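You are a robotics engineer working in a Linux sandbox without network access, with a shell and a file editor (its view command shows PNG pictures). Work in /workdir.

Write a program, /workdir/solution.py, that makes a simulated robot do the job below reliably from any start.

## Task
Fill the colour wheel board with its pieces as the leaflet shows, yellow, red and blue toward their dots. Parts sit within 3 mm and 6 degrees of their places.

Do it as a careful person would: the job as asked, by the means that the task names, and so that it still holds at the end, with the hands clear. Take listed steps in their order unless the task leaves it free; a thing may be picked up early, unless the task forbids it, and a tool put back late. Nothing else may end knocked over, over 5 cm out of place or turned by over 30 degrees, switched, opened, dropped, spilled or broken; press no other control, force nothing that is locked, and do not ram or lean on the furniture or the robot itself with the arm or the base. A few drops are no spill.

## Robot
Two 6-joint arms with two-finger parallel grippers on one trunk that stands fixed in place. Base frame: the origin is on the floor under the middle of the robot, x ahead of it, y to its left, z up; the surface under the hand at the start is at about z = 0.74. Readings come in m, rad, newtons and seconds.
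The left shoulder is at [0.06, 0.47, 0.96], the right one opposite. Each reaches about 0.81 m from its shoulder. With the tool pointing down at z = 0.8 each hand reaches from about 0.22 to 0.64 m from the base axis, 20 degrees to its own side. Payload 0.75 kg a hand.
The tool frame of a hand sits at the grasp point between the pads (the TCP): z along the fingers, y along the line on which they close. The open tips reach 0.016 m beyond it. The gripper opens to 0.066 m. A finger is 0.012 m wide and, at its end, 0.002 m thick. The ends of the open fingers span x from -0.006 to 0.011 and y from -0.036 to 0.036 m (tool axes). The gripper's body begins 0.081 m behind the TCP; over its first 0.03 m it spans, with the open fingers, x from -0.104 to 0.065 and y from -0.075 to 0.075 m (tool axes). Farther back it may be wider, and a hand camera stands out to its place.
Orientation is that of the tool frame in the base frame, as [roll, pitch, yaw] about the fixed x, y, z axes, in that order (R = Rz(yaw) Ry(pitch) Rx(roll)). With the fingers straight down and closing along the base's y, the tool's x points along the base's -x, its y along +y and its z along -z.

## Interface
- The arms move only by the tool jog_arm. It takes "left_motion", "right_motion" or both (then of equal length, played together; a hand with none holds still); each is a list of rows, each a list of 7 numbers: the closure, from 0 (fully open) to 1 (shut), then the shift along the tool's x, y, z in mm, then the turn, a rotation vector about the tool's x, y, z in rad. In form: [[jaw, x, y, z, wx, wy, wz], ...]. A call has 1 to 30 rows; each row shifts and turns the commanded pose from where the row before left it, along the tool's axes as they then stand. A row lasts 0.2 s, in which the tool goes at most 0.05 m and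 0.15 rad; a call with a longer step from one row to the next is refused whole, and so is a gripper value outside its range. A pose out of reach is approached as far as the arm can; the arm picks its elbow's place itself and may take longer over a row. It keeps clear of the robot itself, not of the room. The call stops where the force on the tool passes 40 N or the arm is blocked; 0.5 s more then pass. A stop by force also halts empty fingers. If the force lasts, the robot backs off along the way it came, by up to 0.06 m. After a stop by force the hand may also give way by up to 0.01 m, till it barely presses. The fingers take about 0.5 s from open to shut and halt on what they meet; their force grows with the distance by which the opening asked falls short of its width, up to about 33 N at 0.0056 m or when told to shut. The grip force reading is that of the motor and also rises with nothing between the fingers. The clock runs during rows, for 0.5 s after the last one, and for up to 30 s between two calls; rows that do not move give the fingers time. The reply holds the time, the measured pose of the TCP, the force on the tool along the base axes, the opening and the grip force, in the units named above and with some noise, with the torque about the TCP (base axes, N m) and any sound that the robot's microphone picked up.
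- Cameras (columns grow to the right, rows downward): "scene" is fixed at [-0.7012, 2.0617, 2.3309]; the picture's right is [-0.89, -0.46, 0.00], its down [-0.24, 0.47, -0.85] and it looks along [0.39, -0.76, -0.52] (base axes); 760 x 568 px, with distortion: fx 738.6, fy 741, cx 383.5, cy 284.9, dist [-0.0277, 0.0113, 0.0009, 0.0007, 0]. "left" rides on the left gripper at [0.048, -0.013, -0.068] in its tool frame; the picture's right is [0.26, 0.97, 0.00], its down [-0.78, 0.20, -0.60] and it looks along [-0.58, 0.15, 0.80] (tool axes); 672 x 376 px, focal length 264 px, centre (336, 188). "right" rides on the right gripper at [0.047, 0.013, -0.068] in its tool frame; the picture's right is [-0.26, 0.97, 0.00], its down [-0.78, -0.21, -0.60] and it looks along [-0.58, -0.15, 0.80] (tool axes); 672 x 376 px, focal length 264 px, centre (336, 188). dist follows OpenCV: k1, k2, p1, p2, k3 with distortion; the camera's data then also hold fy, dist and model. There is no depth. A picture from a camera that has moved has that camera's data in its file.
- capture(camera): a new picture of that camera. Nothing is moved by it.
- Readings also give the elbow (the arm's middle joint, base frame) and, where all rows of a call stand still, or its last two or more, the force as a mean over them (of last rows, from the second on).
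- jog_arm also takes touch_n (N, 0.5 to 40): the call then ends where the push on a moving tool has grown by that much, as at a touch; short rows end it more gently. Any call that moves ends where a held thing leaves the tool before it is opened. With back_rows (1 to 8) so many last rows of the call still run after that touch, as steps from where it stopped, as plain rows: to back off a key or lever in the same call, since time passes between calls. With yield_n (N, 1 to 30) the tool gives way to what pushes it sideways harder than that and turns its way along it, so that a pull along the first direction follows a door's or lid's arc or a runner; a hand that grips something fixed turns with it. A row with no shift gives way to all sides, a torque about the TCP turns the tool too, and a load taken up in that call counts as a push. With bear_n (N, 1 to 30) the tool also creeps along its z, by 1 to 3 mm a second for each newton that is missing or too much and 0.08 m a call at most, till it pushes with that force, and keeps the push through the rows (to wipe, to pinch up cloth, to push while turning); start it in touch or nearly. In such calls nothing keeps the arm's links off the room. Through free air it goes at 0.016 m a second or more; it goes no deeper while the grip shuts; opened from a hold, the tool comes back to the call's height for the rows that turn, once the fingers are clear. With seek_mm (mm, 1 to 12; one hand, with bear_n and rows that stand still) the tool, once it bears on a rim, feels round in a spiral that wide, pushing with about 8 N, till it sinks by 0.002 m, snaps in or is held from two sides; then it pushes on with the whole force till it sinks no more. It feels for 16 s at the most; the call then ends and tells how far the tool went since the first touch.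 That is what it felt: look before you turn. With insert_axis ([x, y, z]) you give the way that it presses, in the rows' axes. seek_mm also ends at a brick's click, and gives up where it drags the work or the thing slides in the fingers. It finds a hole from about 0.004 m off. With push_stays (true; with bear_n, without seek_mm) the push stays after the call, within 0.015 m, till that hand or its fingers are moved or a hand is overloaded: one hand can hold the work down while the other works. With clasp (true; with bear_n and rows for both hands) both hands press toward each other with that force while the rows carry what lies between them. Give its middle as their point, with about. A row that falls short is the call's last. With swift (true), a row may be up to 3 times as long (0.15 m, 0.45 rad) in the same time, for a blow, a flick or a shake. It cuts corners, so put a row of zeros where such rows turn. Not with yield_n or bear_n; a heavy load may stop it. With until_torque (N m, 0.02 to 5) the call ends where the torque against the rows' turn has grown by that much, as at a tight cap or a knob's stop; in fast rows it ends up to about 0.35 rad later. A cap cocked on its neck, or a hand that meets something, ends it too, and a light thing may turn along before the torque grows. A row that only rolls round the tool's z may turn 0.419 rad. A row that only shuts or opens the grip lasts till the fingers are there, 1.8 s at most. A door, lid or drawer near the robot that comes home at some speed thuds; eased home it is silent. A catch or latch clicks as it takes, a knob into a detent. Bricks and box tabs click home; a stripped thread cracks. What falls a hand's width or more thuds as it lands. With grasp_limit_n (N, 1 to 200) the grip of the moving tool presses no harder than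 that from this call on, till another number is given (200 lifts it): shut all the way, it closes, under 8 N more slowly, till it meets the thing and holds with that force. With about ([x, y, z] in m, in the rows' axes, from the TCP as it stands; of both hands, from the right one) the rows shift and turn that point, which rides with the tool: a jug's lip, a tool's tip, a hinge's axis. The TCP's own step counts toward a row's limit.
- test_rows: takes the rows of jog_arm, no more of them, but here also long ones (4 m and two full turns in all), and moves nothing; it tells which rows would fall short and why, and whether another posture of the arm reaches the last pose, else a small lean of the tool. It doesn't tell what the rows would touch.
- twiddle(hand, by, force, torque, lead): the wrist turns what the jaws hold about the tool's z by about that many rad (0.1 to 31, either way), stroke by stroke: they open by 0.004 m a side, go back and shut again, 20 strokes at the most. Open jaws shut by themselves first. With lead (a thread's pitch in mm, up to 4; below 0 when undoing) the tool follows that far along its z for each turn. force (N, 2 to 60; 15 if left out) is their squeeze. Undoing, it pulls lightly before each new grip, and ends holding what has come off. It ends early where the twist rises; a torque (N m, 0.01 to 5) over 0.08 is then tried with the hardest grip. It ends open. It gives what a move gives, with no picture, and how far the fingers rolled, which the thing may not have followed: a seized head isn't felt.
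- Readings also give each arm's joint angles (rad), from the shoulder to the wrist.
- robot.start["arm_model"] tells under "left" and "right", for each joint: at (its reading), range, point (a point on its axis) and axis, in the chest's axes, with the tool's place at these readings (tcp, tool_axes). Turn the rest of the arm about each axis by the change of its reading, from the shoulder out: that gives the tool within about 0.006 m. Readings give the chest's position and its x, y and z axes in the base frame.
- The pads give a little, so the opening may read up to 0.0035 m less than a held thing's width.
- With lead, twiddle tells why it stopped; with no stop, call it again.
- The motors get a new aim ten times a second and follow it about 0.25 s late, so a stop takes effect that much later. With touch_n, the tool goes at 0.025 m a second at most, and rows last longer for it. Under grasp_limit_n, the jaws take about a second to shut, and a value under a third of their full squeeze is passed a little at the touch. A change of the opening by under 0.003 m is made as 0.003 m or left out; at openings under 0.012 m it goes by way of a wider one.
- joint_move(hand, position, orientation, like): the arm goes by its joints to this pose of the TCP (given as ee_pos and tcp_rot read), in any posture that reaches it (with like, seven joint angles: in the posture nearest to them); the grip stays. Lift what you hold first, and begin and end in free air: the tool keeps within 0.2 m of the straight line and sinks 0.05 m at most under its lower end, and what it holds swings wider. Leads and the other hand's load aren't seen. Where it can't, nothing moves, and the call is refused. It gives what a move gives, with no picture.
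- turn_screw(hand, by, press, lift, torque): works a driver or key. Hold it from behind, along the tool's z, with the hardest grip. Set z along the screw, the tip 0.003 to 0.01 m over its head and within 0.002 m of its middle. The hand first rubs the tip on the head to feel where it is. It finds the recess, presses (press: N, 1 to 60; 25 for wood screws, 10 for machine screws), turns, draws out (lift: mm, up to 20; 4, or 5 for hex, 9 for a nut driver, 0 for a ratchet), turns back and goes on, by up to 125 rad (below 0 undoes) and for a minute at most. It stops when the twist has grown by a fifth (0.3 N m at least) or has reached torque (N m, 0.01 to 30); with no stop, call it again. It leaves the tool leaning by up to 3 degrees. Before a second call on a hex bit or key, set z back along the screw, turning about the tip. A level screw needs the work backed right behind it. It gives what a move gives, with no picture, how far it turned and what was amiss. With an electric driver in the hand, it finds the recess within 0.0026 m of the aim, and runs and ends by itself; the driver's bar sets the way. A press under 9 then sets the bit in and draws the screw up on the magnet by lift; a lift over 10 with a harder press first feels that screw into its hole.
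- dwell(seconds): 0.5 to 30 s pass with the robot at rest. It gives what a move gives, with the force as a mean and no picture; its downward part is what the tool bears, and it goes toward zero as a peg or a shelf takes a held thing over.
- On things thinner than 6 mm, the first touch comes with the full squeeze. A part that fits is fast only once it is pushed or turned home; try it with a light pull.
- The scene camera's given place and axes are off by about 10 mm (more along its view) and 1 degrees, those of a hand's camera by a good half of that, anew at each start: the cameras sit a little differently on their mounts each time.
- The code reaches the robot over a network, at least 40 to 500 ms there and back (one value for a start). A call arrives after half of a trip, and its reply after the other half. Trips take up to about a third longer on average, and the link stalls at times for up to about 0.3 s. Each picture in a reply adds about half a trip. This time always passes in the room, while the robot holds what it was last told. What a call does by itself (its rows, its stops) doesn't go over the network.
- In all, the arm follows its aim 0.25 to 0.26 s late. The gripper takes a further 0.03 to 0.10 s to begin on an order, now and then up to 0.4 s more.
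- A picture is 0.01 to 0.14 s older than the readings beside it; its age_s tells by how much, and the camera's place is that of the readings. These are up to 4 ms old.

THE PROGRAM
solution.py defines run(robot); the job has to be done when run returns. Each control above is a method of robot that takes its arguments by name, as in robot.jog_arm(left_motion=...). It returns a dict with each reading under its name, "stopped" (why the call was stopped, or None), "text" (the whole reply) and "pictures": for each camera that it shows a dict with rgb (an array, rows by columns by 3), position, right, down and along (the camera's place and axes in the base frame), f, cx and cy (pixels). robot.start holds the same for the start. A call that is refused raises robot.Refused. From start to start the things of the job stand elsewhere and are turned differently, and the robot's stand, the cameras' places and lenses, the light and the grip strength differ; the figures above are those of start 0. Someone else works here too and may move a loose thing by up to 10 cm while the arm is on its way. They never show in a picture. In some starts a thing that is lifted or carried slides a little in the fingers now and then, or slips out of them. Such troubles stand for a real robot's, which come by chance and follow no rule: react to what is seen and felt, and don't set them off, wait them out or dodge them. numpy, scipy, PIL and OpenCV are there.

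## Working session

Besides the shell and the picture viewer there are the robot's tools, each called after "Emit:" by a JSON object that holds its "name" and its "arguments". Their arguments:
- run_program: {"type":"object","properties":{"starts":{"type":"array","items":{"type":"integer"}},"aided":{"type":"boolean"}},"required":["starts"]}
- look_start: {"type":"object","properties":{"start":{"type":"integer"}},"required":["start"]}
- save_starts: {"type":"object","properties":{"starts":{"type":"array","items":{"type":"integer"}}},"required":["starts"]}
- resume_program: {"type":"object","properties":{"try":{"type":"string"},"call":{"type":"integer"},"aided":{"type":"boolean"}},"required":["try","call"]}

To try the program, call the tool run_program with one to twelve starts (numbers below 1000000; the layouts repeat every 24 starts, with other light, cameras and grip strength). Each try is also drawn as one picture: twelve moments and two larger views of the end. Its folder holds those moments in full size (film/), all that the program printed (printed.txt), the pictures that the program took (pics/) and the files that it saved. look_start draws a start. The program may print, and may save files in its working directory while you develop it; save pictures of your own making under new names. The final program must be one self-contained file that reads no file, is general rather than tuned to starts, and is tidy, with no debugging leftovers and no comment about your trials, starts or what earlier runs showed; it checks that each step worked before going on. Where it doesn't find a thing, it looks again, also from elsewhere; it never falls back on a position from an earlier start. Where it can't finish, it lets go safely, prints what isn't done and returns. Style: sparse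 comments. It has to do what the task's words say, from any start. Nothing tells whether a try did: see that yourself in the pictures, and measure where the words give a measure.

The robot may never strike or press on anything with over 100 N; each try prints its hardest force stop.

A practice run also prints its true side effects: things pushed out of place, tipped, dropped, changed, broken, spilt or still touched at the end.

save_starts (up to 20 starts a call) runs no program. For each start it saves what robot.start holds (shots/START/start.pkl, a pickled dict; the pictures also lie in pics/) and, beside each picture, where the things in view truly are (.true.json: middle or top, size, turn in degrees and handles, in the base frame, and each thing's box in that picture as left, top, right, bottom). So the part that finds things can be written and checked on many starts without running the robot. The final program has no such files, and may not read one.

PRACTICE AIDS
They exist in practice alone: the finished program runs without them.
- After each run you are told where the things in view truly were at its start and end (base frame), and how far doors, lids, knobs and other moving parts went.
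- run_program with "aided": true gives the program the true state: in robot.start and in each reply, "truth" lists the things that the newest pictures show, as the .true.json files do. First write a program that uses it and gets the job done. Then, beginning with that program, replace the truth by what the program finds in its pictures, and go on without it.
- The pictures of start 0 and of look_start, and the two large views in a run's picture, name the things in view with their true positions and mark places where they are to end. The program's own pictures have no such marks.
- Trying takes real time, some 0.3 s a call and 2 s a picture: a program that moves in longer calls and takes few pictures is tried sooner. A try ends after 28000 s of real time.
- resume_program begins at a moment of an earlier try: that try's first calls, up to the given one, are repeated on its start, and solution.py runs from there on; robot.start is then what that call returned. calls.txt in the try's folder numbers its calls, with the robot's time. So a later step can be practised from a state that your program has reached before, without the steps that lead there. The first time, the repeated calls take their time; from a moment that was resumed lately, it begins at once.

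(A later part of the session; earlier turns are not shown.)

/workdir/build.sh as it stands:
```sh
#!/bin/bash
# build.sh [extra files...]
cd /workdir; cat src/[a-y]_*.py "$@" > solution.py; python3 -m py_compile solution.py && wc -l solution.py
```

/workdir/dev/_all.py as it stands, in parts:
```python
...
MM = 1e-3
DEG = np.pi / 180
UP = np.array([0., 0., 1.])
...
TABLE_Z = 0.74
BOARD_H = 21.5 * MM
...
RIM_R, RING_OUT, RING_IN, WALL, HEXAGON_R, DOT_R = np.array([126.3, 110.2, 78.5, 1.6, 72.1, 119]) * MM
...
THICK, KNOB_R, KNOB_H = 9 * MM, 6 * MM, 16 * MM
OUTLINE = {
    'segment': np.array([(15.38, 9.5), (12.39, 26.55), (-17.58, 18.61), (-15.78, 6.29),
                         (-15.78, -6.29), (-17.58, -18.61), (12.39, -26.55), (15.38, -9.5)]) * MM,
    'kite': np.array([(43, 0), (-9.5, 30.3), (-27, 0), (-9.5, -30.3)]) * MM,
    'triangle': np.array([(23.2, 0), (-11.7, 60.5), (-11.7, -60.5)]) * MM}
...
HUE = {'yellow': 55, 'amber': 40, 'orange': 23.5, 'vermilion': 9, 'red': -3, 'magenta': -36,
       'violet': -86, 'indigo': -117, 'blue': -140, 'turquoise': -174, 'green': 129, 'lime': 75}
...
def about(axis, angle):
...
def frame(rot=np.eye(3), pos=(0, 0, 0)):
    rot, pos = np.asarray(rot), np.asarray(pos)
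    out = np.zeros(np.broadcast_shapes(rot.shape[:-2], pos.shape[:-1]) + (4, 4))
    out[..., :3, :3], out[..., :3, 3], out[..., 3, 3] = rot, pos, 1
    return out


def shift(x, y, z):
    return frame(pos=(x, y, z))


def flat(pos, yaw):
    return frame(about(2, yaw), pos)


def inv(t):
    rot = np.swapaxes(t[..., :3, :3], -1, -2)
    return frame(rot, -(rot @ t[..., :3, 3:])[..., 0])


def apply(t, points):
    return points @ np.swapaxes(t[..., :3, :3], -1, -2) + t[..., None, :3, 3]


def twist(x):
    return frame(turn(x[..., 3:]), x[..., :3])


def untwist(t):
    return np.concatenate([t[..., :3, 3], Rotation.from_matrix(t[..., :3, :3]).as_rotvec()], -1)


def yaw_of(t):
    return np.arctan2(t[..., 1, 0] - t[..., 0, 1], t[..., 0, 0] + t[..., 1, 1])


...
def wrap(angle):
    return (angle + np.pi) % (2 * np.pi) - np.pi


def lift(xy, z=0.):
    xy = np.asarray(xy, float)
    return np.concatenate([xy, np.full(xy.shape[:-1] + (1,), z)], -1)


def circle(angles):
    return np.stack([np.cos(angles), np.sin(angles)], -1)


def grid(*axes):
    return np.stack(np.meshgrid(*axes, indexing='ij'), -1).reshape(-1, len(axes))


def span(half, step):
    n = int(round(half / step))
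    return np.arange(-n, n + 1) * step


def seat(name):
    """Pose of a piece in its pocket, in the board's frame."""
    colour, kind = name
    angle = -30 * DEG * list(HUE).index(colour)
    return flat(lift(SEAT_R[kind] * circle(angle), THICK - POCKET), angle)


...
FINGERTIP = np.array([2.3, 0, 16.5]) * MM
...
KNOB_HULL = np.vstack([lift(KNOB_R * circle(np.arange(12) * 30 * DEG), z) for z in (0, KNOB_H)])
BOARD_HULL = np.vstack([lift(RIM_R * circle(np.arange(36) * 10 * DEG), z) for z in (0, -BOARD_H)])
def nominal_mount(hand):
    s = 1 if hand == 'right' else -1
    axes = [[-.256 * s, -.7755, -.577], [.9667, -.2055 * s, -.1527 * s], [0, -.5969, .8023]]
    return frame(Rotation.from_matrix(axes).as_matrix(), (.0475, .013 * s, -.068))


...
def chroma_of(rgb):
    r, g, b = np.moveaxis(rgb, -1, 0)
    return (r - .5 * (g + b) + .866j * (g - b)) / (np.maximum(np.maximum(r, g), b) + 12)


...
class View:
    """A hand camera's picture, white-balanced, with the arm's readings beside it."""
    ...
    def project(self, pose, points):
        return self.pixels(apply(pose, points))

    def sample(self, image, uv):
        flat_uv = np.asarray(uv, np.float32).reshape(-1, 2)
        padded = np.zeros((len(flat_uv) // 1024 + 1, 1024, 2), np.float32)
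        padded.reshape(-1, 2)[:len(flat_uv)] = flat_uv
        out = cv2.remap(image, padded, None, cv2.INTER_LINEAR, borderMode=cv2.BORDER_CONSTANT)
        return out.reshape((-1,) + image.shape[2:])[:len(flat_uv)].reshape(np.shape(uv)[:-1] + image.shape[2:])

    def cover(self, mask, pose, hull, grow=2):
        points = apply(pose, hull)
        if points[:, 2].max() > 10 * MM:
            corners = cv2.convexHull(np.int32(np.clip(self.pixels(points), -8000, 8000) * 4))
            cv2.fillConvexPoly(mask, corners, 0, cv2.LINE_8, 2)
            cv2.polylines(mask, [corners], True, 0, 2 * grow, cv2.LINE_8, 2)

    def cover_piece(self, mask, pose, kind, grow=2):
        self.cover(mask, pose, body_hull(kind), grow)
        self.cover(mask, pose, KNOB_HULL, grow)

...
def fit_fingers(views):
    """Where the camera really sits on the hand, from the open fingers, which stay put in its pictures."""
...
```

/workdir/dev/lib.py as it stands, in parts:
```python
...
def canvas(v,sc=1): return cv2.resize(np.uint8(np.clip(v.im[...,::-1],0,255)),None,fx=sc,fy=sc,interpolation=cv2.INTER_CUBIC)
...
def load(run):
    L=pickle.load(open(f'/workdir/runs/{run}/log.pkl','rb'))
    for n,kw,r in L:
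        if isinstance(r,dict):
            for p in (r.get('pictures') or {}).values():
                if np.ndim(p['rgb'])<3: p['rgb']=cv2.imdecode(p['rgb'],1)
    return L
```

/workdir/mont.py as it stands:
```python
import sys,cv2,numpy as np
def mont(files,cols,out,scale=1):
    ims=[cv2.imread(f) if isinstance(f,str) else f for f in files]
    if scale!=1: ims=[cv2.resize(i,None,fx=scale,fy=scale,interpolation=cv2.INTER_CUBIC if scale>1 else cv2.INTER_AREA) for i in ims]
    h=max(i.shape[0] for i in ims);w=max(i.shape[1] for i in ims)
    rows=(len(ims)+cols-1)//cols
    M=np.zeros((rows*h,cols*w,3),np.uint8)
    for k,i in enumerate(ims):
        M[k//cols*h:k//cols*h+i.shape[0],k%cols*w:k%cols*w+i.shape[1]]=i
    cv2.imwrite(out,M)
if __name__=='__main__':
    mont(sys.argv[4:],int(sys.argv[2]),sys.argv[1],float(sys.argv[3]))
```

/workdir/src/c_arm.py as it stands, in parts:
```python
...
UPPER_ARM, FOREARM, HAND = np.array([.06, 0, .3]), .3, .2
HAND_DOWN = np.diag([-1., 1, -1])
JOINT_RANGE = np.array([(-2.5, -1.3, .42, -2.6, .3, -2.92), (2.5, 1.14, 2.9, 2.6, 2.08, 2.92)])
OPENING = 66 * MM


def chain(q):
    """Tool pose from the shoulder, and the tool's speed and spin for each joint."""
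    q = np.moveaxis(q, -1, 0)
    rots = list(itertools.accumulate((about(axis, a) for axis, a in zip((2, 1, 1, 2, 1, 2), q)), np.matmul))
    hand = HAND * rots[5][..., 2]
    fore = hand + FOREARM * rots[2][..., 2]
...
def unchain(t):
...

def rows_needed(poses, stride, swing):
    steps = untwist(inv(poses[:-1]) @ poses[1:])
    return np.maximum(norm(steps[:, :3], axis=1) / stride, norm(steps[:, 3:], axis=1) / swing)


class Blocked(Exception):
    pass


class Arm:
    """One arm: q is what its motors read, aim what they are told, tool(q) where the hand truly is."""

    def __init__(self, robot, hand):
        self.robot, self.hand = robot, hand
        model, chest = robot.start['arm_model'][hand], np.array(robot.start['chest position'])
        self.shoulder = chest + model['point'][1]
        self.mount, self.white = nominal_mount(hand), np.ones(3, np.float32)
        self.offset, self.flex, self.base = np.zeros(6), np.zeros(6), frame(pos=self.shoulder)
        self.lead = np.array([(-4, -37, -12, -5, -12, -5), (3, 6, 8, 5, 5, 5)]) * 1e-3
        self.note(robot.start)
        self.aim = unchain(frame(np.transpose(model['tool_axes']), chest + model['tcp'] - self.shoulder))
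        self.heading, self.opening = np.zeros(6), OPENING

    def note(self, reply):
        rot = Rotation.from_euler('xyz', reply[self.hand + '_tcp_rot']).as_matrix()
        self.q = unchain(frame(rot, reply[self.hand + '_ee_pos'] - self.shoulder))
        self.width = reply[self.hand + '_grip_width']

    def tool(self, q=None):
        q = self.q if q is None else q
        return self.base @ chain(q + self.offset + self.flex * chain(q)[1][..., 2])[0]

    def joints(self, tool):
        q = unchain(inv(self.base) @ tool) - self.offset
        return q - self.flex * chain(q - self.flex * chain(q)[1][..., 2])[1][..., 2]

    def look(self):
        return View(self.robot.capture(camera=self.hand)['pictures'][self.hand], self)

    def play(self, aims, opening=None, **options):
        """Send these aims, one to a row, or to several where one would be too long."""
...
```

```bash
cd /workdir && python3 - <<'E'
s=open('src/c_arm.py').read()
i=s.index("def rows_needed")
s=s[:i].replace("""OPENING = 66 * MM
""","""OPENING = 66 * MM
# Friction leaves each joint short of its aim by STICK; SPRING is its stiffness in N m per rad.
STICK = np.array([3, 18, 8, 4, 7, 3.5]) * 1e-3
SPRING = np.array([43, 265, 227, 10, 37, 10])
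# How far an arm may differ from its model: joint zeros, sag, turn and shift of the camera, place of the shoulder.
DOUBT = np.array([.03] * 6 + [1e-4, .03, .03, .05, .05, 1e-4] + [.0004] * 3 + [.008] * 3 + [.002] * 3 + [.002] * 3)
SUBSETS = np.array(list(itertools.product((0, 1), repeat=6)))
""")+'''def rows_needed(poses, stride, swing):
    steps = untwist(inv(poses[:-1]) @ poses[1:])
    return np.maximum(norm(steps[:, :3], axis=1) / stride, norm(steps[:, 3:], axis=1) / swing)


class Setback(Exception):
    """A step did not work; the job looks again and goes on from what it sees."""


class Arm:
    """One arm: q is what its motors read, aim what they are told, tool(q) where the hand truly is."""

    def __init__(self, robot, hand):
        self.robot, self.hand = robot, hand
        model, chest = robot.start['arm_model'][hand], np.array(robot.start['chest position'])
        self.shoulder = chest + model['point'][1]
        self.seat, self.white = nominal_mount(hand), np.ones(3, np.float32)
        self.assume(np.zeros(len(DOUBT)))
        self.note(robot.start)
        self.aim = unchain(frame(np.transpose(model['tool_axes']), chest + model['tcp'] - self.shoulder))
        self.droop, self.heading, self.opening = np.array([0, -.012, 0, 0, -.003, 0]), np.zeros(6), OPENING

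    def assume(self, errors):
        self.errors, self.offset, self.flex = errors, errors[:6], errors[6:12]
        self.mount = frame(pos=FINGERTIP) @ twist(errors[12:18]) @ frame(pos=-FINGERTIP) @ self.seat
        self.base = frame(pos=self.shoulder) @ twist(errors[18:])

    def note(self, reply):
        rot = Rotation.from_euler('xyz', reply[self.hand + '_tcp_rot']).as_matrix()
        self.q = unchain(frame(rot, reply[self.hand + '_ee_pos'] - self.shoulder))
        self.width = reply[self.hand + '_grip_width']

    def tool(self, q=None):
        q = self.q if q is None else q
        return self.base @ chain(q + self.offset + self.flex * chain(q)[1][..., 2])[0]

    def joints(self, tool):
        q = unchain(inv(self.base) @ tool) - self.offset
        return q - self.flex * chain(q - self.flex * chain(q)[1][..., 2])[1][..., 2]

    def look(self):
        return View(self.robot.capture(camera=self.hand)['pictures'][self.hand], self)

    def play(self, aims, opening=None, **options):
        """Send these aims, one to a row, or to several where one would be too long."""
        self.opening = self.opening if opening is None else opening
        aims = np.vstack([self.aim, aims])
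        aims[:, 2] = np.maximum(aims[:, 2], .27)
        aims[:, 5] = np.clip(aims[:, 5], -3.03, 3.03)
        aims[0] = self.aim
        while (parts := np.int32(rows_needed(chain(aims)[0], .049, .147)) + 1).max() > 1:
            aims = np.vstack([aims[0]] + [np.linspace(a, b, n + 1)[1:] for a, b, n in zip(aims, aims[1:], parts)])
        poses = chain(aims)[0]
        rows = untwist(inv(poses[:-1]) @ poses[1:]) * (1e3, 1e3, 1e3, 1, 1, 1)
        rows = np.c_[np.full(len(rows), 1 - self.opening / OPENING), rows]
        for chunk in np.array_split(rows, (len(rows) + 29) // 30):
            reply = self.robot.jog_arm(**{self.hand + '_motion': chunk.tolist()}, **options)
            self.note(reply)
            if reply['stopped']:
                self.aim, self.heading = self.q.copy(), np.zeros(6)
                raise Setback(f'the {self.hand} arm was stopped: {reply["stopped"]}')
        self.aim = aims[-1]

    def slack(self):
        """Difference between aim and reading at which friction holds each joint evenly."""
        return self.aim - self.q - self.heading * STICK

    def lead(self, path, slack):
        """Aims that lead the joints along this path of readings."""
        at, aims = self.q, []
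        for goal in path:
            moved = ((goal - at) * self.heading > 1e-9) | (abs(goal - at) > .002)
            self.heading, at = np.where(moved, np.sign(goal - at), self.heading), np.where(moved, goal, at)
            aims.append(at + slack + self.heading * STICK)
        return aims

    def follow(self, legs, opening=None):
        """Go along legs of (tool poses, longest row in m), slowing down at the end."""
        path, at = [], self.q
        for poses, stride in legs:
            leg = np.vstack([at, self.joints(poses)])
            length = np.r_[0, np.cumsum(rows_needed(chain(leg)[0], stride, min(.135, 8 * stride)) + 1e-6)]
            marks = np.linspace(0, length[-1], int(length[-1]) + 2)[1:]
            path += list(np.transpose([np.interp(marks, length, joint) for joint in leg.T]))
            at = path[-1]
        if len(path) > 1:
            path[-1:] = [path[-1] + share * (path[-2] - path[-1]) for share in (.3, .08, 0)]
        self.play(self.lead(path + [at], self.droop), opening)
        self.droop += .15 * np.clip(self.slack() - self.droop, -.01, .01)

    def line(self, goal, start=None):
        start = self.tool() if start is None else start
        return start @ twist(np.linspace(0, 1, 9)[1:, None] * untwist(inv(start) @ goal))

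    def settle(self, goal, tolerance, tries=6):
        """Creep to the goal, moving as few joints as will do. The tolerance is along and about the base's axes."""
        for _ in range(tries):
            tool = self.tool()
            miss = np.r_[apply(goal, FINGERTIP[None])[0] - apply(tool, FINGERTIP[None])[0],
                         untwist(goal @ inv(tool))[3:]] / tolerance
            if abs(miss).max() < 1:
                return
            _, speed, spin = chain(self.q + self.offset)
            slope = (np.c_[speed + np.cross(spin, tool[:3, :3] @ FINGERTIP), spin] / tolerance).T
            slopes = slope * SUBSETS[:, None]
            steps = np.linalg.solve(slopes.mT @ slopes + np.eye(6) / .03 ** 2, slopes.mT @ miss[:, None])[..., 0]
            scatter = SUBSETS * (.001 + .15 * STICK * abs(np.sign(steps) - self.heading))
            cost = ((steps @ slope.T - miss) ** 2).sum(1) + (scatter ** 2 @ slope.T ** 2).sum(1)
            step = steps[cost.argmin()]
            if not step.any():
                return
            heading = np.where(step != 0, np.sign(step), self.heading)
            aim = self.aim + step + .8 * (heading - self.heading) * STICK
            self.heading = heading
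            self.play([(self.aim + aim) / 2, aim, aim])

    def grip(self, opening, **options):
        self.play([self.aim], opening, **options)
'''
open('src/c_arm.py','w').write(s)
E
cat > src/d_scene.py <<'E'


# ---------------------------------------------------------------- the scene

class Thing:
    """The board or a piece at one place, with the fits that show it there."""

    def __init__(self, kind, pose, fits=()):
        self.kind, self.pose, self.fits = kind, pose, list(fits)


def level(fit, height):
    """The fit's pose, moved along the line of sight to this height and laid flat."""
    eye, pose = fit.view.pose[:3, 3], fit.world
    return flat(eye + (pose[:3, 3] - eye) * (height - eye[2]) / (pose[2, 3] - eye[2]), yaw_of(pose))


def weights_of(fit, kind):
    spread = np.linalg.inv(fit.information / 2 + np.diag([400] * 3 + [10] * 3))
    sight = inv(fit.pose)[:3, 3] * (.002 if kind == 'board' else .015)
    spread += np.diag(np.square([.4 * MM] * 3 + [.2 * DEG if kind == 'board' else DEG] * 3))
    spread[:3, :3] += np.outer(sight, sight)
    return np.linalg.cholesky(np.linalg.inv(spread)).T


def calibrate(arms, things):
    """Adjust the arms' errors and the things' places till all pictures agree."""
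    things = [thing for thing in things if thing.fits]
    owner, fits = zip(*[(k, fit) for k, thing in enumerate(things) for fit in thing.fits])
    owner = np.array(owner)
    weights = np.array([weights_of(fit, things[k].kind) for k, fit in zip(owner, fits)])
    unseen = inv(np.array([fit.pose for fit in fits]))
    readings, side = np.array([fit.view.q for fit in fits]), np.array([arms.index(fit.view.arm) for fit in fits])
    heights = [thing.pose[2, 3] for thing in things]
    count = len(arms) * len(DOUBT)

    def misses(x):
        cameras = np.zeros_like(unseen)
        for k, (arm, errors) in enumerate(zip(arms, x[:count].reshape(len(arms), -1))):
            arm.assume(errors * DOUBT)
            cameras[side == k] = arm.tool(readings[side == k]) @ arm.mount
        places = x[count:].reshape(-1, 3)
        poses = flat(np.c_[places[:, :2], heights], places[:, 2])
        for thing, pose in zip(things, poses):
            thing.pose = pose
        return (weights @ untwist(unseen @ inv(cameras) @ poses[owner])[..., None])[..., 0]

    x = np.concatenate([arm.errors / DOUBT for arm in arms] + [(*t.pose[:2, 3], yaw_of(t.pose)) for t in things])
    prior = np.r_[np.ones(count), np.zeros(len(x) - count)]
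    for rounds in range(4):
        miss = misses(x)
        slope = np.stack([(misses(x + 1e-6 * e) - miss) / 1e-6 for e in np.eye(len(x))], -1)
        size = norm(miss, axis=1)
        trust = 1 / (1 + (size / max(4, 2 * np.median(size))) ** 2)
        x -= np.linalg.solve(np.einsum('n,nij,nik->jk', trust, slope, slope, optimize=True) + np.diag(prior + 1e-3),
                             np.einsum('n,nij,ni->j', trust, slope, miss) + prior * x)
        if abs(misses(x) - miss).max() < .5:
            break


def rough_board(views):
    """Middle of the wood-coloured disc in these pictures."""
    xs, ys = .5 + span(.35, .004), span(.4, .004)
    cells = lift(grid(xs, ys), TABLE_Z + BOARD_H).reshape(len(xs), len(ys), 3)
    radius = np.hypot(*np.mgrid[-40:41, -40:41]) * .004
    disc = np.float32(radius < RIM_R - .004) - (abs(radius - RIM_R - .02) < .014)
    score = 0
    for view in views:
        uv = view.project(inv(view.pose), cells)
        known, warm, rgb = (view.sample(image, uv) for image in (view.free(), view.warm, view.im))
        red, green = rgb[..., 0], rgb[..., 1]
        wood = (warm > .1) & (warm < .6) & (green > .65 * red) & (green < 1.03 * red) & (red > 100)
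        score = score + cv2.filter2D(np.float32((2. * wood - 1) * known), -1, disc, borderType=cv2.BORDER_CONSTANT)
    return cells.reshape(-1, 3)[score.argmax()]


def dots_turn(fits):
    """Turn of the board's frame, in sixths, that brings the yellow, red and blue dots to their places."""
    score = np.zeros(6)
    for fit in fits:
        view, free = fit.view, fit.view.free()
        for k, colour in itertools.product(range(6), ('yellow', 'red', 'blue')):
            middle = DOT_R * circle(60 * DEG * k + yaw_of(seat((colour, 'kite'))))
            uv = view.project(fit.pose, lift(middle + grid(*[span(2 * MM, MM)] * 2)))
            chroma = chroma_of(view.sample(view.im, uv)) * view.sample(free, uv)
            score[k] += (np.clip(abs(chroma) - .3, 0, 1) * (abs(hue_error(chroma, colour)) < 14)).mean()
    return score.argmax() if score.max() > 0 else None


def hue_error(paint, colour):
    return wrap(np.angle(paint) - HUE[colour] * DEG) / DEG


class Relief:
    """Heights of what stands on the table, widened by a margin."""
    CELL, CORNER = 3 * MM, np.array([-.3, -1.2])

    def __init__(self, board, pieces, leaflet):
        self.heights = np.full((500, 800), TABLE_Z, np.float32)
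        self.fill(board, BOARD_HULL)
        for piece in sorted(pieces, key=lambda p: p.pose[2, 3]):
            self.fill(piece.pose, lift(OUTLINE[piece.kind]))
        for piece in pieces:
            self.fill(piece.pose, KNOB_HULL)
        self.heights = cv2.dilate(self.heights, cv2.getStructuringElement(cv2.MORPH_ELLIPSE, (5, 5)))
        self.leaflet = leaflet

    def fill(self, pose, hull):
        points = apply(pose, hull)
        cells = cv2.convexHull(np.int32((points[:, :2] - self.CORNER)[:, ::-1] / self.CELL * 8))
        cv2.fillConvexPoly(self.heights, cells, float(points[:, 2].max()), cv2.LINE_8, 3)

    def under(self, points):
        cells = np.clip(np.int32((points[..., :2] - self.CORNER) / self.CELL + .5), 0, np.subtract(self.heights.shape, 1))
        return self.heights[cells[..., 0], cells[..., 1]]

    def clearance(self, points):
        return np.minimum(points[..., 2] - self.under(points), self.leaflet.distance(points) - .008).min(-1)


class Leaflet:
    """The leaflet stands like a tent; its frame lies in the middle of its front foot line, x into it."""
    LEAN, WIDTH, LENGTH = 20 * DEG, .42, .297

    def __init__(self, pose, margin=0.):
        self.pose, self.half = pose, self.WIDTH / 2 + margin
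        depth, height = self.LENGTH * np.sin(self.LEAN), self.LENGTH * np.cos(self.LEAN)
        self.hull = np.array([(x, y, z) for x, z in ((0, 0), (depth, height), (2 * depth, 0)) for y in (-self.half, self.half)])

    def distance(self, points):
        x, y, z = np.moveaxis(apply(inv(self.pose), points), -1, 0)
        ridge = self.hull[2]
        slope = abs(x - ridge[0]) * np.cos(self.LEAN) + (z - ridge[2]) * np.sin(self.LEAN)
        return np.maximum(np.maximum(slope, z - ridge[2]), abs(y) - self.half)
E
cat > src/e_plan.py <<'E'


# ---------------------------------------------------------------- planning

PINCH = np.array([2.3, 0, 11.5]) * MM
READY = 28 * MM
CARRY_Z = TABLE_Z + 75 * MM
SIGHT = np.array([-.28, 0, .96])
HAND_POINTS = np.array(
    [(x, s * y, z) for s in (-1, 1) for x, y, z in (
        (-4, 16, 12), (8, 16, 12), (-10, 24, -5), (12, 24, -5), (-16, 32, -22), (15, 32, -22), (-22, 40, -38), (19, 40, -38),
        (29, 40, -48), (28, 18, -45), (-30, 40, -60), (-15, 75, -81), (15, 75, -81), (-15, 55, -81), (15, 55, -81),
        (-20, 75, -110), (20, 75, -110), (56, 12, -62), (56, 35, -62), (66, 12, -78), (66, 35, -78), (70, 35, -110),
        (-95, 8, -85), (-95, 26, -85), (-70, 26, -82), (-45, 26, -81), (-104, 26, -110), (-104, 8, -110),
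        (-70, 40, -150), (50, 40, -150), (-40, 45, -210), (40, 45, -210))]) * MM
YAWS = np.arange(36) * 10 * DEG
TILTS = np.array([0, -10, 10, -18, 18, -25, 25, -31, 31, -36, 36, -40, 40, -44, -47]) * DEG
TURNS = about(2, YAWS)[:, None] @ about(1, TILTS) @ HAND_DOWN
# Tool poses in a piece's frame that pinch its knob; the more the hand leans, the higher it takes it.
GRASPS = frame(TURNS, np.multiply.outer(3 + 5 * abs(np.sin(TILTS)) + 5 * np.cos(TILTS), UP) * MM) @ frame(pos=-PINCH)
LOOK_BACK = shift(-.015, 0, -.045)


def raised(pose, height):
    return shift(0, 0, height) @ pose


def at_carry_height(pose):
    return raised(pose, max(CARRY_Z - pose[2, 3], .02))


def strain(arm, tools, relief, points=HAND_POINTS):
    """Cost of tool poses: near 0 where they are easy, over 100 where they are out of reach or hit something."""
    q = arm.joints(tools)
    room = np.minimum(q - JOINT_RANGE[0], JOINT_RANGE[1] - q)
    gap = relief.clearance(apply(tools, points))
    cost = (np.clip(1 - room / (.1, .15, .55, .9, .35, .25), 0, 3) ** 2).sum(-1) + 2 * np.clip(1 - gap / .015, 0, 1) ** 2
    return cost + 100 * ((room.min(-1) < 0) + (gap < .002)) - 2000 * np.minimum(gap, 0)


def grasp_costs(arm, pose, relief):
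    """Cost of each grasp on a piece at this pose, with the way to it and from it."""
    tools = pose @ GRASPS
    stages = (tools, tools @ LOOK_BACK, at_carry_height(pose) @ GRASPS)
    return np.max([strain(arm, stage, relief) for stage in stages], 0) + .5 * (TILTS / (25 * DEG)) ** 2


def stance(arm, tool):
    x, y, _ = tool[:3, 3] - HAND * tool[:3, 2] - arm.shoulder
    yaw, tilt, side = Rotation.from_matrix(tool[:3, :3] @ HAND_DOWN).as_euler('ZYX')
    return np.array([np.arctan2(y, x), np.hypot(x, y), tool[2, 3], wrap(yaw - np.arctan2(y, x)), tilt, side])


def stance_tool(arm, stances):
    bearing, radius, z, yaw, tilt, side = np.moveaxis(stances, -1, 0)
    rot = about(2, bearing + yaw) @ about(1, tilt) @ about(0, side) @ HAND_DOWN
    xy = arm.shoulder[:2] + radius[..., None] * circle(bearing) + HAND * rot[..., :2, 2]
    return frame(rot, np.concatenate([xy, z[..., None]], -1))


def route(arm, start, goal, relief, load=np.zeros((0, 3))):
    """Tool poses from start to goal, as low and level as the joints and the obstacles allow."""
    a, b = stance(arm, start), stance(arm, goal)
    s = np.linspace(0, 1, 41)[:, None]
    bump = np.sin(np.pi / 2 * np.clip(4 * np.minimum(s, 1 - s), 0, 1))
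    detours = grid([0, -.04, .04, -.09, .09, -.16, .16], [0, .03, .08, .16], [0, 1])
    stances = np.tile(a + s * (b - a), (len(detours), 1, 1))
    stances[..., 1:3] += bump * detours[:, None, :2]
    stances[..., 4] *= 1 - bump[:, 0] * detours[:, 2:]
    tools = stance_tool(arm, stances)
    q = arm.joints(tools)
    room = np.minimum(q - JOINT_RANGE[0], JOINT_RANGE[1] - q).min(-1)
    gap = relief.clearance(apply(tools, np.vstack([HAND_POINTS, load])))
    beyond = np.clip(np.minimum(room[:, [0, -1]].min(1), 0) - room.min(1), 0, None)
    close = np.clip(np.minimum(gap[:, [0, -1]].min(1)[:, None] + .015 * bump[:, 0], .02) - gap, 0, None).max(1)
    cost = (abs(detours) @ (3, 8, .8 if len(load) else .1) + .1 * abs(np.diff(q, axis=1)).sum((1, 2))
            + 60 * beyond + 200 * close)
    best = cost.argmin()
    if beyond[best] > .1 or gap[best].min() < min(gap[best, [0, -1]].min(), 0) - .003:
        raise Setback(f'no free way for the {arm.hand} arm')
    return tools[best, 1:]


def vantage(arm, target, distance, yaw, relief):
    """Tool pose from which the camera sees the target above the fingers, from about that far and that side."""
    tools = frame(TURNS, target - TURNS @ (arm.mount[:3, 3] + distance * SIGHT))
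    cost = (strain(arm, tools, relief) + 3 * wrap(YAWS - yaw)[:, None] ** 2 + 4 * (TILTS - .1) ** 2
            + np.clip(1 - relief.clearance(apply(tools, HAND_POINTS)) / .05, 0, 1) * 5)
    best = np.unravel_index(cost.argmin(), cost.shape)
    return tools[best], cost[best]
E
cat > src/f_job.py <<'E'


# ---------------------------------------------------------------- the job

PIECE_Z, BOARD_Z = TABLE_Z + THICK, TABLE_Z + BOARD_H


class Job:
    def __init__(self, robot):
        self.robot = robot
        self.arms = [Arm(robot, 'left'), Arm(robot, 'right')]
        self.busy = set(self.arms)
        self.board = self.leaflet = None
        self.loose, self.placed, self.landmarks = {}, {}, []

    def relief(self, without=None):
        pieces = [piece for name, piece in self.loose.items() if name != without]
        pieces += [Thing(p.kind, self.board.pose @ p.pose) for name, p in self.placed.items() if name != without]
        return Relief(self.board.pose, pieces, self.leaflet)

    def table_mask(self, view):
        mask = view.free()
        view.cover(mask, inv(view.pose) @ self.board.pose, BOARD_HULL)
        view.cover(mask, inv(view.pose) @ self.leaflet.pose, self.leaflet.hull)
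        for name, piece in self.placed.items():
            view.cover_piece(mask, inv(view.pose) @ self.board.pose @ piece.pose, name[1])
        return mask

    def travel(self, arm, goal, opening=None, load=np.zeros((0, 3))):
        """Go up, across and down to the goal, with the other arm out of the way."""
        for other in self.busy - {arm}:
            self.park(other)
        self.busy.add(arm)
        self.move(arm, goal, opening, load)

    def move(self, arm, goal, opening=None, load=np.zeros((0, 3))):
        start = arm.tool()
        low = CARRY_Z + (.015 if len(load) else 0)
        above = [raised(pose, max(low - pose[2, 3], 0)) for pose in (start, goal)]
        legs = [(arm.line(above[0]), .02)] if above[0][2, 3] > start[2, 3] + .004 else []
        legs.append((route(arm, *above, self.relief(), load), .035))
        if above[1][2, 3] > goal[2, 3]:
            legs.append((arm.line(goal, above[1]), .015))
        arm.follow(legs, opening)

    def park(self, arm):
        self.move(arm, frame(HAND_DOWN, arm.shoulder + (.3, .06 * np.sign(arm.shoulder[1]), .04)))
        self.busy.discard(arm)

    def look_at(self, arm, target, distance, yaw):
        self.travel(arm, vantage(arm, target, distance, yaw, self.relief())[0], OPENING)
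        return arm.look()

    def survey(self):
        views = {arm: [View(self.robot.start['pictures'][arm.hand], arm)] for arm in self.arms}
        self.board = Thing('board', flat(rough_board(sum(views.values(), [])), 0))
        self.leaflet = Leaflet(flat(self.board.pose[:3, 3] + (.135, -.02, -BOARD_H), 0), .06)
        self.landmarks.append(self.board)
        close = []
        for arm in sorted(self.arms, key=lambda a: abs(a.tool()[1, 3])):
            side = np.sign(arm.shoulder[1])
            for distance, yaw in ((.26, 0), (.22, -90 * side), (.3, 50 * side)):
                close.append(self.look_at(arm, self.board.pose[:3, 3], distance, yaw * DEG))
                views[arm].append(close[-1])
            for x, y, yaw in ((.3, .3, 0), (.48, .3, 0), (.66, .3, 0), (.48, .14, -90), (.48, .32, -90), (.48, .5, -90)):
                views[arm].append(self.look_at(arm, np.array([x, y * side, TABLE_Z]), .42, yaw * side * DEG))
            arm.seat = inv(fit_fingers(views[arm]).pose @ frame(pos=-FINGERTIP))
            arm.assume(arm.errors)
        return views, close
E
cat > dev/x_survey.py <<'E'

def run(robot):
    job = Job(robot); views, close = job.survey()
    print(job.board.pose[:3, 3], [np.round(a.droop * 1000) for a in job.arms])
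E
./build.sh dev/x_survey.py dev/z_log.py
cat > dev/fake.py <<'E'
from lib import *
class Refused(Exception): pass
class Fake:
    """kinematic stand-in: follows the command exactly, returns the start picture"""
    Refused=Refused
    def __init__(s,n):
        s.start=pickle.load(open(f'/workdir/shots/{n}/start.pkl','rb'));s.C={h:chain(Arm(s,h).aim)[0] for h in('left','right')};s.r=dict(s.start);s.rows=0;s.sh={h:Arm(s,h).shoulder for h in s.C}
    def capture(s,camera): return s.start
    def jog_arm(s,**kw):
        h='left' if 'left_motion' in kw else 'right'
        for row in kw[h+'_motion']:
            assert norm(row[1:4])<=50 and norm(row[4:])<=.15
            s.C[h]=s.C[h]@twist(np.array(row[1:])*(1e-3,1e-3,1e-3,1,1,1));s.rows+=1
        s.r[h+'_ee_pos']=list(s.C[h][:3,3]+s.sh[h]);s.r[h+'_tcp_rot']=list(Rotation.from_matrix(s.C[h][:3,:3]).as_euler('xyz'));return s.r
if __name__=='__main__':
    B=pickle.load(open('dev/g1.pkl','rb'))
    for n in range(24):
        f=Fake(n);j=Job(f);t=time.time();V,c=j.survey();print(n,(j.board.pose-B[n])[:2,3]*1000,f.rows,round(time.time()-t,1))
        if n==0:
            for a in V:
                for v in V[a]: print(v.q,a.tool(v.q)[:3,3],stance(a,a.tool(v.q))[3:5]/DEG)
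E
python3 dev/fake.py
```

```text
994 solution.py
0 [12.92 13.16] 238 1.8
[-0.94  0.47  0.95 -0.    1.73 -0.94] [0.35 0.08 1.04] [53.97  0.52]
[-1.18  0.88  0.72  0.38  1.3  -1.06] [ 0.36 -0.07  0.92] [ 57.78 -25.53]
[-0.82  0.82  0.88 -0.27  1.06  0.66] [ 0.46 -0.02  0.9 ] [-33.19 -25.94]
[-0.7   0.73  0.86 -0.57  1.23 -1.99] [0.46 0.   0.98] [119.6   37.03]
[-0.53 -0.2   1.71 -0.09  1.77 -0.54] [0.28 0.32 1.09] [30.49  9.11]
[-0.42  0.09  1.41  0.    1.63 -0.42] [0.41 0.31 1.07] [24.01 -0.59]
[-0.34  0.39  1.05  0.06  1.53 -0.34] [0.54 0.31 1.06] [ 19.56 -10.51]
[-0.37  0.35  1.07 -0.17  1.64  1.19] [0.49 0.27 1.07] [-69.14 -10.53]
[-0.18  0.26  1.14  0.    1.73  1.39] [0.49 0.39 1.09] [-79.61   0.06]
[0.02 0.24 1.16 0.18 1.71 1.61] [0.49 0.51 1.09] [-90.65  10.21]
[0.37 0.07 1.55 0.   1.53 0.37] [ 0.41 -0.33  1.04] [-21.07   0.63]
[0.77 0.6  1.08 0.   1.47 0.77] [ 0.43 -0.11  0.94] [-44.18   0.31]
[ 0.71  0.74  0.96 -0.01  1.43 -0.86] [ 0.47 -0.11  0.9 ] [49.22 -0.18]
[0.68 0.62 0.86 0.18 1.63 1.57] [ 0.45 -0.11  1.  ] [-88.95  10.2 ]
[ 0.53 -0.2   1.71  0.09  1.77  0.54] [ 0.28 -0.32  1.09] [-30.49   9.3 ]
[ 0.42  0.09  1.41 -0.    1.63  0.42] [ 0.41 -0.31  1.07] [-24.    -0.43]
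[ 0.34  0.39  1.05 -0.06  1.53  0.34] [ 0.54 -0.31  1.06] [-19.55 -10.36]
[ 0.37  0.35  1.07  0.17  1.64 -1.19] [ 0.49 -0.27  1.07] [ 69.13 -10.49]
[ 0.18  0.26  1.14 -0.    1.73 -1.39] [ 0.49 -0.39  1.08] [79.63  0.07]
[-0.02  0.24  1.16 -0.18  1.71 -1.61] [ 0.49 -0.51  1.09] [90.67 10.21]
1 [-23.03  -8.34] 245 1.8
2 [-3.71 -2.45] 249 1.5
3 [-3.41 -1.8 ] 247 1.7
4 [-1.56 -4.14] 247 1.7
5 [-10.39  10.08] 246 1.6
6 [-5.6   0.31] 246 1.7
7 [5.94 6.67] 244 1.8
8 [12.96 17.25] 244 1.7
9 [-0.95 -5.5 ] 250 1.4
10 [ 1.21 -0.61] 247 1.7
11 [-9.15  4.37] 239 1.7
12 [-29.69   3.61] 250 1.7
13 [ 11.64 -11.88] 247 1.7
14 [-1.82 15.69] 252 1.7
15 [-4.12 -1.64] 247 1.6
16 [1.83 3.16] 247 1.6
17 [8.54 6.63] 249 1.6
18 [-12.32  30.59] 248 1.4
19 [ 0.25 -4.49] 246 1.4
20 [ 3.27 -1.72] 246 1.7
21 [-5.96  4.33] 246 1.7
22 [ 31.89 -10.18] 241 1.8
23 [1.53 1.26] 231 1.8
```

Emit:
{"name": "run_program", "arguments": {"starts": [0,3,5,12,17,22], "aided": true}}

```text
start 0: the program ran to its end; ended at 74 s after 38 calls; force stops 0; side effects: none; picture: runs/011_start0/film.png
truly, at the start (base frame, m): yellow segment middle [0.341, 0.282, 0.752], turned 23.0 degrees; amber segment middle [0.29, 0.178, 0.753], turned 89.0 degrees; orange segment middle [0.425, 0.08, 0.752], turned 87.0 degrees; vermilion segment middle [0.315, -0.532, 0.753], turned 128.0 degrees; red segment middle [0.633, -0.383, 0.752], turned 105.0 degrees; magenta segment middle [0.339, -0.263, 0.753], turned -25.0 degrees; violet segment middle [0.281, -0.434, 0.752], turned 145.0 degrees; indigo segment middle [0.316, 0.343, 0.753], turned 170.0 degrees; blue segment middle [0.428, -0.258, 0.752], turned -168.0 degrees; turquoise segment middle [0.413, 0.196, 0.753], turned -111.0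 degrees; green segment middle [0.462, -0.567, 0.752], turned -51.0 degrees; lime segment middle [0.331, 0.029, 0.753], turned 31.0 degrees; yellow kite middle [0.519, 0.2, 0.752], turned -87.0 degrees; red kite middle [0.476, 0.3, 0.752], turned 103.0 degrees; blue kite middle [0.506, 0.057, 0.752], turned -137.0 degrees; orange triangle middle [0.519, -0.424, 0.752], turned 4.0 degrees
truly, at the end (base frame, m): yellow segment middle [0.341, 0.282, 0.752], turned 23.0 degrees; amber segment middle [0.29, 0.178, 0.753], turned 89.0 degrees; orange segment middle [0.425, 0.08, 0.752], turned 87.0 degrees; vermilion segment middle [0.315, -0.532, 0.753], turned 128.0 degrees; red segment middle [0.633, -0.383, 0.752], turned 105.0 degrees; magenta segment middle [0.339, -0.263, 0.753], turned -25.0 degrees; violet segment middle [0.281, -0.434, 0.752], turned 145.0 degrees; indigo segment middle [0.316, 0.343, 0.753], turned 170.0 degrees; blue segment middle [0.428, -0.258, 0.752], turned -168.0 degrees; turquoise segment middle [0.413, 0.196, 0.753], turned -111.0 degrees; green segment middle [0.462, -0.567, 0.752], turned -51.0 degrees; lime segment middle [0.331, 0.029, 0.753], turned 31.0 degrees; yellow kite middle [0.519, 0.2, 0.752], turned -87.0 degrees; red kite middle [0.476, 0.3, 0.752], turned 103.0 degrees; blue kite middle [0.506, 0.057, 0.752], turned -137.0 degrees; orange triangle middle [0.519, -0.424, 0.752], turned 4.0 degrees
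[ 0.46 -0.1   0.76] [array([-6., -7., -4., 10.,  1., -6.]), array([ 2., -8., -3., -0.,  1.,  0.])]
calls 39 sim 73.7 real 74 cpu 3

start 3: the program ran to its end; ended at 74 s after 38 calls; force stops 0; side effects: none; picture: runs/011_start3/film.png
truly, at the start (base frame, m): yellow segment middle [0.351, 0.303, 0.752], turned 136.0 degrees; amber segment middle [0.382, 0.144, 0.753], turned -139.0 degrees; orange segment middle [0.475, 0.128, 0.752], turned -99.0 degrees; vermilion segment middle [0.388, 0.058, 0.753], turned -149.0 degrees; red segment middle [0.529, -0.304, 0.752], turned 91.0 degrees; magenta segment middle [0.309, -0.381, 0.753], turned -145.0 degrees; violet segment middle [0.389, -0.415, 0.752], turned 69.0 degrees; indigo segment middle [0.545, 0.35, 0.753], turned -154.0 degrees; blue segment middle [0.381, -0.314, 0.752], turned -110.0 degrees; turquoise segment middle [0.375, 0.401, 0.753], turned -5.0 degrees; green segment middle [0.561, -0.522, 0.752], turned -75.0 degrees; lime segment middle [0.49, 0.271, 0.753], turned -82.0 degrees; yellow kite middle [0.629, 0.216, 0.752], turned -98.0 degrees; red kite middle [0.649, 0.331, 0.752], turned 61.0 degrees; blue kite middle [0.594, 0.092, 0.752], turned 13.0 degrees; orange triangle middle [0.497, -0.42, 0.752], turned -8.0 degrees
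truly, at the end (base frame, m): yellow segment middle [0.351, 0.303, 0.752], turned 136.0 degrees; amber segment middle [0.382, 0.144, 0.753], turned -139.0 degrees; orange segment middle [0.475, 0.128, 0.752], turned -99.0 degrees; vermilion segment middle [0.388, 0.058, 0.753], turned -149.0 degrees; red segment middle [0.529, -0.304, 0.752], turned 91.0 degrees; magenta segment middle [0.309, -0.381, 0.753], turned -145.0 degrees; violet segment middle [0.389, -0.415, 0.752], turned 69.0 degrees; indigo segment middle [0.545, 0.35, 0.753], turned -154.0 degrees; blue segment middle [0.381, -0.314, 0.752], turned -110.0 degrees; turquoise segment middle [0.375, 0.401, 0.753], turned -5.0 degrees; green segment middle [0.561, -0.522, 0.752], turned -75.0 degrees; lime segment middle [0.49, 0.271, 0.753], turned -82.0 degrees; yellow kite middle [0.629, 0.216, 0.752], turned -98.0 degrees; red kite middle [0.649, 0.331, 0.752], turned 61.0 degrees; blue kite middle [0.594, 0.092, 0.752], turned 13.0 degrees; orange triangle middle [0.497, -0.42, 0.752], turned -8.0 degrees
[ 0.51 -0.04  0.76] [array([-8., -6., -5., 11.,  1., -6.]), array([  5., -10.,  -1.,  -5.,  -2.,   4.])]
calls 39 sim 73.8 real 73 cpu 3

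start 5: the program ran to its end; ended at 70 s after 38 calls; force stops 0; side effects: none; picture: runs/011_start5/film.png
truly, at the start (base frame, m): yellow segment middle [0.598, 0.249, 0.752], turned 176.0 degrees; amber segment middle [0.368, 0.437, 0.753], turned -31.0 degrees; orange segment middle [0.458, 0.271, 0.752], turned 24.0 degrees; vermilion segment middle [0.387, -0.199, 0.753], turned 4.0 degrees; red segment middle [0.451, -0.291, 0.752], turned 44.0 degrees; magenta segment middle [0.337, -0.099, 0.753], turned 93.0 degrees; violet segment middle [0.418, -0.397, 0.752], turned -88.0 degrees; indigo segment middle [0.434, 0.339, 0.753], turned -180.0 degrees; blue segment middle [0.346, 0.02, 0.752], turned -175.0 degrees; turquoise segment middle [0.545, 0.352, 0.753], turned -140.0 degrees; green segment middle [0.41, -0.101, 0.752], turned 175.0 degrees; lime segment middle [0.346, 0.261, 0.753], turned 147.0 degrees; yellow kite middle [0.735, 0.282, 0.752], turned -44.0 degrees; red kite middle [0.531, 0.458, 0.752], turned 37.0 degrees; blue kite middle [0.37, 0.167, 0.752], turned -35.0 degrees; orange triangle middle [0.603, -0.356, 0.752], turned -14.0 degrees
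truly, at the end (base frame, m): yellow segment middle [0.598, 0.249, 0.752], turned 176.0 degrees; amber segment middle [0.368, 0.437, 0.753], turned -31.0 degrees; orange segment middle [0.458, 0.271, 0.752], turned 24.0 degrees; vermilion segment middle [0.387, -0.199, 0.753], turned 4.0 degrees; red segment middle [0.451, -0.291, 0.752], turned 44.0 degrees; magenta segment middle [0.337, -0.099, 0.753], turned 93.0 degrees; violet segment middle [0.418, -0.397, 0.752], turned -88.0 degrees; indigo segment middle [0.434, 0.339, 0.753], turned -180.0 degrees; blue segment middle [0.346, 0.02, 0.752], turned -175.0 degrees; turquoise segment middle [0.545, 0.352, 0.753], turned -140.0 degrees; green segment middle [0.41, -0.101, 0.752], turned 175.0 degrees; lime segment middle [0.346, 0.261, 0.753], turned 147.0 degrees; yellow kite middle [0.735, 0.282, 0.752], turned -44.0 degrees; red kite middle [0.531, 0.458, 0.752], turned 37.0 degrees; blue kite middle [0.37, 0.167, 0.752], turned -35.0 degrees; orange triangle middle [0.603, -0.356, 0.752], turned -14.0 degrees
[0.48 0.06 0.76] [array([ -3., -11.,   3.,   5.,  -4.,  -4.]), array([  5., -11.,  -1.,  -8.,  -0.,   5.])]
calls 39 sim 69.5 real 70 cpu 3

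start 12: the program ran to its end; ended at 69 s after 38 calls; force stops 0; side effects: none; picture: runs/011_start12/film.png
truly, at the start (base frame, m): yellow segment middle [0.696, 0.373, 0.752], turned -93.0 degrees; amber segment middle [0.35, 0.295, 0.753], turned -106.0 degrees; orange segment middle [0.421, 0.232, 0.752], turned -109.0 degrees; vermilion segment middle [0.449, -0.383, 0.753], turned -72.0 degrees; red segment middle [0.369, -0.301, 0.752], turned 88.0 degrees; magenta segment middle [0.353, -0.056, 0.753], turned -82.0 degrees; violet segment middle [0.481, -0.466, 0.752], turned -2.0 degrees; indigo segment middle [0.354, 0.494, 0.753], turned 98.0 degrees; blue segment middle [0.428, -0.108, 0.752], turned -2.0 degrees; turquoise segment middle [0.368, 0.398, 0.753], turned -92.0 degrees; green segment middle [0.679, -0.419, 0.752], turned 52.0 degrees; lime segment middle [0.439, 0.445, 0.753], turned -10.0 degrees; yellow kite middle [0.433, 0.322, 0.752], turned 1.0 degrees; red kite middle [0.526, 0.404, 0.752], turned -103.0 degrees; blue kite middle [0.57, 0.252, 0.752], turned -139.0 degrees; orange triangle middle [0.531, -0.307, 0.752], turned 2.0 degrees
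truly, at the end (base frame, m): yellow segment middle [0.696, 0.373, 0.752], turned -93.0 degrees; amber segment middle [0.35, 0.295, 0.753], turned -106.0 degrees; orange segment middle [0.421, 0.232, 0.752], turned -109.0 degrees; vermilion segment middle [0.449, -0.383, 0.753], turned -72.0 degrees; red segment middle [0.369, -0.301, 0.752], turned 88.0 degrees; magenta segment middle [0.353, -0.056, 0.753], turned -82.0 degrees; violet segment middle [0.481, -0.466, 0.752], turned -2.0 degrees; indigo segment middle [0.354, 0.494, 0.753], turned 98.0 degrees; blue segment middle [0.428, -0.108, 0.752], turned -2.0 degrees; turquoise segment middle [0.368, 0.398, 0.753], turned -92.0 degrees; green segment middle [0.679, -0.419, 0.752], turned 52.0 degrees; lime segment middle [0.439, 0.445, 0.753], turned -10.0 degrees; yellow kite middle [0.433, 0.322, 0.752], turned 1.0 degrees; red kite middle [0.526, 0.404, 0.752], turned -103.0 degrees; blue kite middle [0.57, 0.252, 0.752], turned -139.0 degrees; orange triangle middle [0.531, -0.307, 0.752], turned 2.0 degrees
[0.47 0.02 0.76] [array([ -6., -11.,  -4.,  10.,   0.,  -5.]), array([  7., -11.,  -3., -11.,  -0.,   6.])]
calls 39 sim 68.3 real 67 cpu 3

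start 17: the program ran to its end; ended at 66 s after 38 calls; force stops 0; side effects: none; picture: runs/011_start17/film.png
truly, at the start (base frame, m): yellow segment middle [0.372, 0.272, 0.752], turned -62.0 degrees; amber segment middle [0.285, 0.294, 0.753], turned 47.0 degrees; orange segment middle [0.379, 0.461, 0.752], turned 155.0 degrees; vermilion segment middle [0.286, -0.13, 0.753], turned 94.0 degrees; red segment middle [0.558, -0.385, 0.752], turned 92.0 degrees; magenta segment middle [0.336, -0.016, 0.753], turned 16.0 degrees; violet segment middle [0.332, -0.285, 0.752], turned -178.0 degrees; indigo segment middle [0.283, 0.129, 0.753], turned -97.0 degrees; blue segment middle [0.36, -0.132, 0.752], turned 79.0 degrees; turquoise segment middle [0.299, 0.49, 0.753], turned -113.0 degrees; green segment middle [0.312, -0.368, 0.752], turned -55.0 degrees; lime segment middle [0.507, 0.398, 0.753], turned -170.0 degrees; yellow kite middle [0.41, 0.37, 0.752], turned -61.0 degrees; red kite middle [0.556, 0.489, 0.752], turned -153.0 degrees; blue kite middle [0.519, 0.275, 0.752], turned -125.0 degrees; orange triangle middle [0.458, -0.275, 0.752], turned -14.0 degrees
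truly, at the end (base frame, m): yellow segment middle [0.372, 0.272, 0.752], turned -62.0 degrees; amber segment middle [0.285, 0.294, 0.753], turned 47.0 degrees; orange segment middle [0.379, 0.461, 0.752], turned 155.0 degrees; vermilion segment middle [0.286, -0.13, 0.753], turned 94.0 degrees; red segment middle [0.558, -0.385, 0.752], turned 92.0 degrees; magenta segment middle [0.336, -0.016, 0.753], turned 16.0 degrees; violet segment middle [0.332, -0.285, 0.752], turned -178.0 degrees; indigo segment middle [0.283, 0.129, 0.753], turned -97.0 degrees; blue segment middle [0.36, -0.132, 0.752], turned 79.0 degrees; turquoise segment middle [0.299, 0.49, 0.753], turned -113.0 degrees; green segment middle [0.312, -0.368, 0.752], turned -55.0 degrees; lime segment middle [0.507, 0.398, 0.753], turned -170.0 degrees; yellow kite middle [0.41, 0.37, 0.752], turned -61.0 degrees; red kite middle [0.556, 0.489, 0.752], turned -153.0 degrees; blue kite middle [0.519, 0.275, 0.752], turned -125.0 degrees; orange triangle middle [0.458, -0.275, 0.752], turned -14.0 degrees
[0.46 0.1  0.76] [array([-7., -7., -4., 11.,  3., -6.]), array([  5., -11.,  -3.,  -7.,  -0.,   5.])]
calls 39 sim 65.9 real 70 cpu 3

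start 22: the program ran to its end; ended at 81 s after 38 calls; force stops 0; side effects: none; picture: runs/011_start22/film.png
truly, at the start (base frame, m): yellow segment middle [0.508, 0.479, 0.752], turned -95.0 degrees; amber segment middle [0.252, 0.248, 0.753], turned 24.0 degrees; orange segment middle [0.462, 0.184, 0.752], turned -91.0 degrees; vermilion segment middle [0.297, -0.206, 0.753], turned 13.0 degrees; red segment middle [0.411, -0.136, 0.752], turned -83.0 degrees; magenta segment middle [0.325, -0.126, 0.753], turned -52.0 degrees; violet segment middle [0.245, -0.045, 0.752], turned -51.0 degrees; indigo segment middle [0.401, 0.319, 0.753], turned 64.0 degrees; blue segment middle [0.409, -0.46, 0.752], turned 168.0 degrees; turquoise segment middle [0.224, 0.486, 0.753], turned 51.0 degrees; green segment middle [0.33, -0.386, 0.752], turned 86.0 degrees; lime segment middle [0.281, 0.145, 0.753], turned -129.0 degrees; yellow kite middle [0.489, 0.342, 0.752], turned -102.0 degrees; red kite middle [0.421, 0.43, 0.752], turned 83.0 degrees; blue kite middle [0.308, 0.432, 0.752], turned -179.0 degrees; orange triangle middle [0.496, -0.353, 0.752], turned -21.0 degrees
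truly, at the end (base frame, m): yellow segment middle [0.508, 0.479, 0.752], turned -95.0 degrees; amber segment middle [0.252, 0.248, 0.753], turned 24.0 degrees; orange segment middle [0.462, 0.184, 0.752], turned -91.0 degrees; vermilion segment middle [0.297, -0.206, 0.753], turned 13.0 degrees; red segment middle [0.411, -0.136, 0.752], turned -83.0 degrees; magenta segment middle [0.325, -0.126, 0.753], turned -52.0 degrees; violet segment middle [0.245, -0.045, 0.752], turned -51.0 degrees; indigo segment middle [0.401, 0.319, 0.753], turned 64.0 degrees; blue segment middle [0.409, -0.46, 0.752], turned 168.0 degrees; turquoise segment middle [0.224, 0.486, 0.753], turned 51.0 degrees; green segment middle [0.33, -0.386, 0.752], turned 86.0 degrees; lime segment middle [0.281, 0.145, 0.753], turned -129.0 degrees; yellow kite middle [0.489, 0.342, 0.752], turned -102.0 degrees; red kite middle [0.421, 0.43, 0.752], turned 83.0 degrees; blue kite middle [0.308, 0.432, 0.752], turned -179.0 degrees; orange triangle middle [0.496, -0.353, 0.752], turned -21.0 degrees
[0.41 0.04 0.76] [array([ -4., -10.,  -1.,   7.,  -0.,  -4.]), array([ 6., -8., -2., -9.,  1.,  5.])]
calls 39 sim 79.8 real 78 cpu 3
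```

```bash
cd /workdir && cat >> dev/lib.py <<'E'
class Refused(Exception): pass
class End(BaseException): pass
class Replay:
    Refused=Refused
    def __init__(s,run):
        s.L=load(run);s.start=s.L[0][2];s.k=0;s.truth={}
    def _next(s,name):
        s.k+=1
        if s.k>=len(s.L) or s.L[s.k][0]!=name: raise End(s.k)
        r=s.L[s.k][2]
        for t in r.get('truth') or []: s.truth[t['name']]=t
        return r
    def capture(s,**kw): return s._next('capture')
    def jog_arm(s,**kw): return s._next('jog_arm')
E
cat > dev/t8.py <<'E'
from lib import *
f=Replay(sys.argv[1]);j=Job(f);V,c=j.survey()
mont([canvas(v) for a in V for v in V[a][1:]],3,'v/a.png',.7)
print(len(f.truth),[len(r.get('truth') or []) for n,k,r in f.L], f.truth.keys())
E
python3 dev/t8.py 011_start12
```

```text
17 [16, 16, 16, 16, 16, 16, 16, 16, 16, 16, 16, 16, 16, 16, 16, 16, 16, 16, 16, 16, 16, 16, 16, 16, 16, 16, 16, 16, 16, 16, 16, 16, 16, 16, 16, 16, 16, 16, 16] dict_keys(['yellow segment', 'amber segment', 'orange segment', 'vermilion segment', 'red segment', 'magenta segment', 'violet segment', 'indigo segment', 'blue segment', 'turquoise segment', 'green segment', 'lime segment', 'yellow kite', 'red kite', 'blue kite', 'orange triangle', 'violet triangle'])
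```

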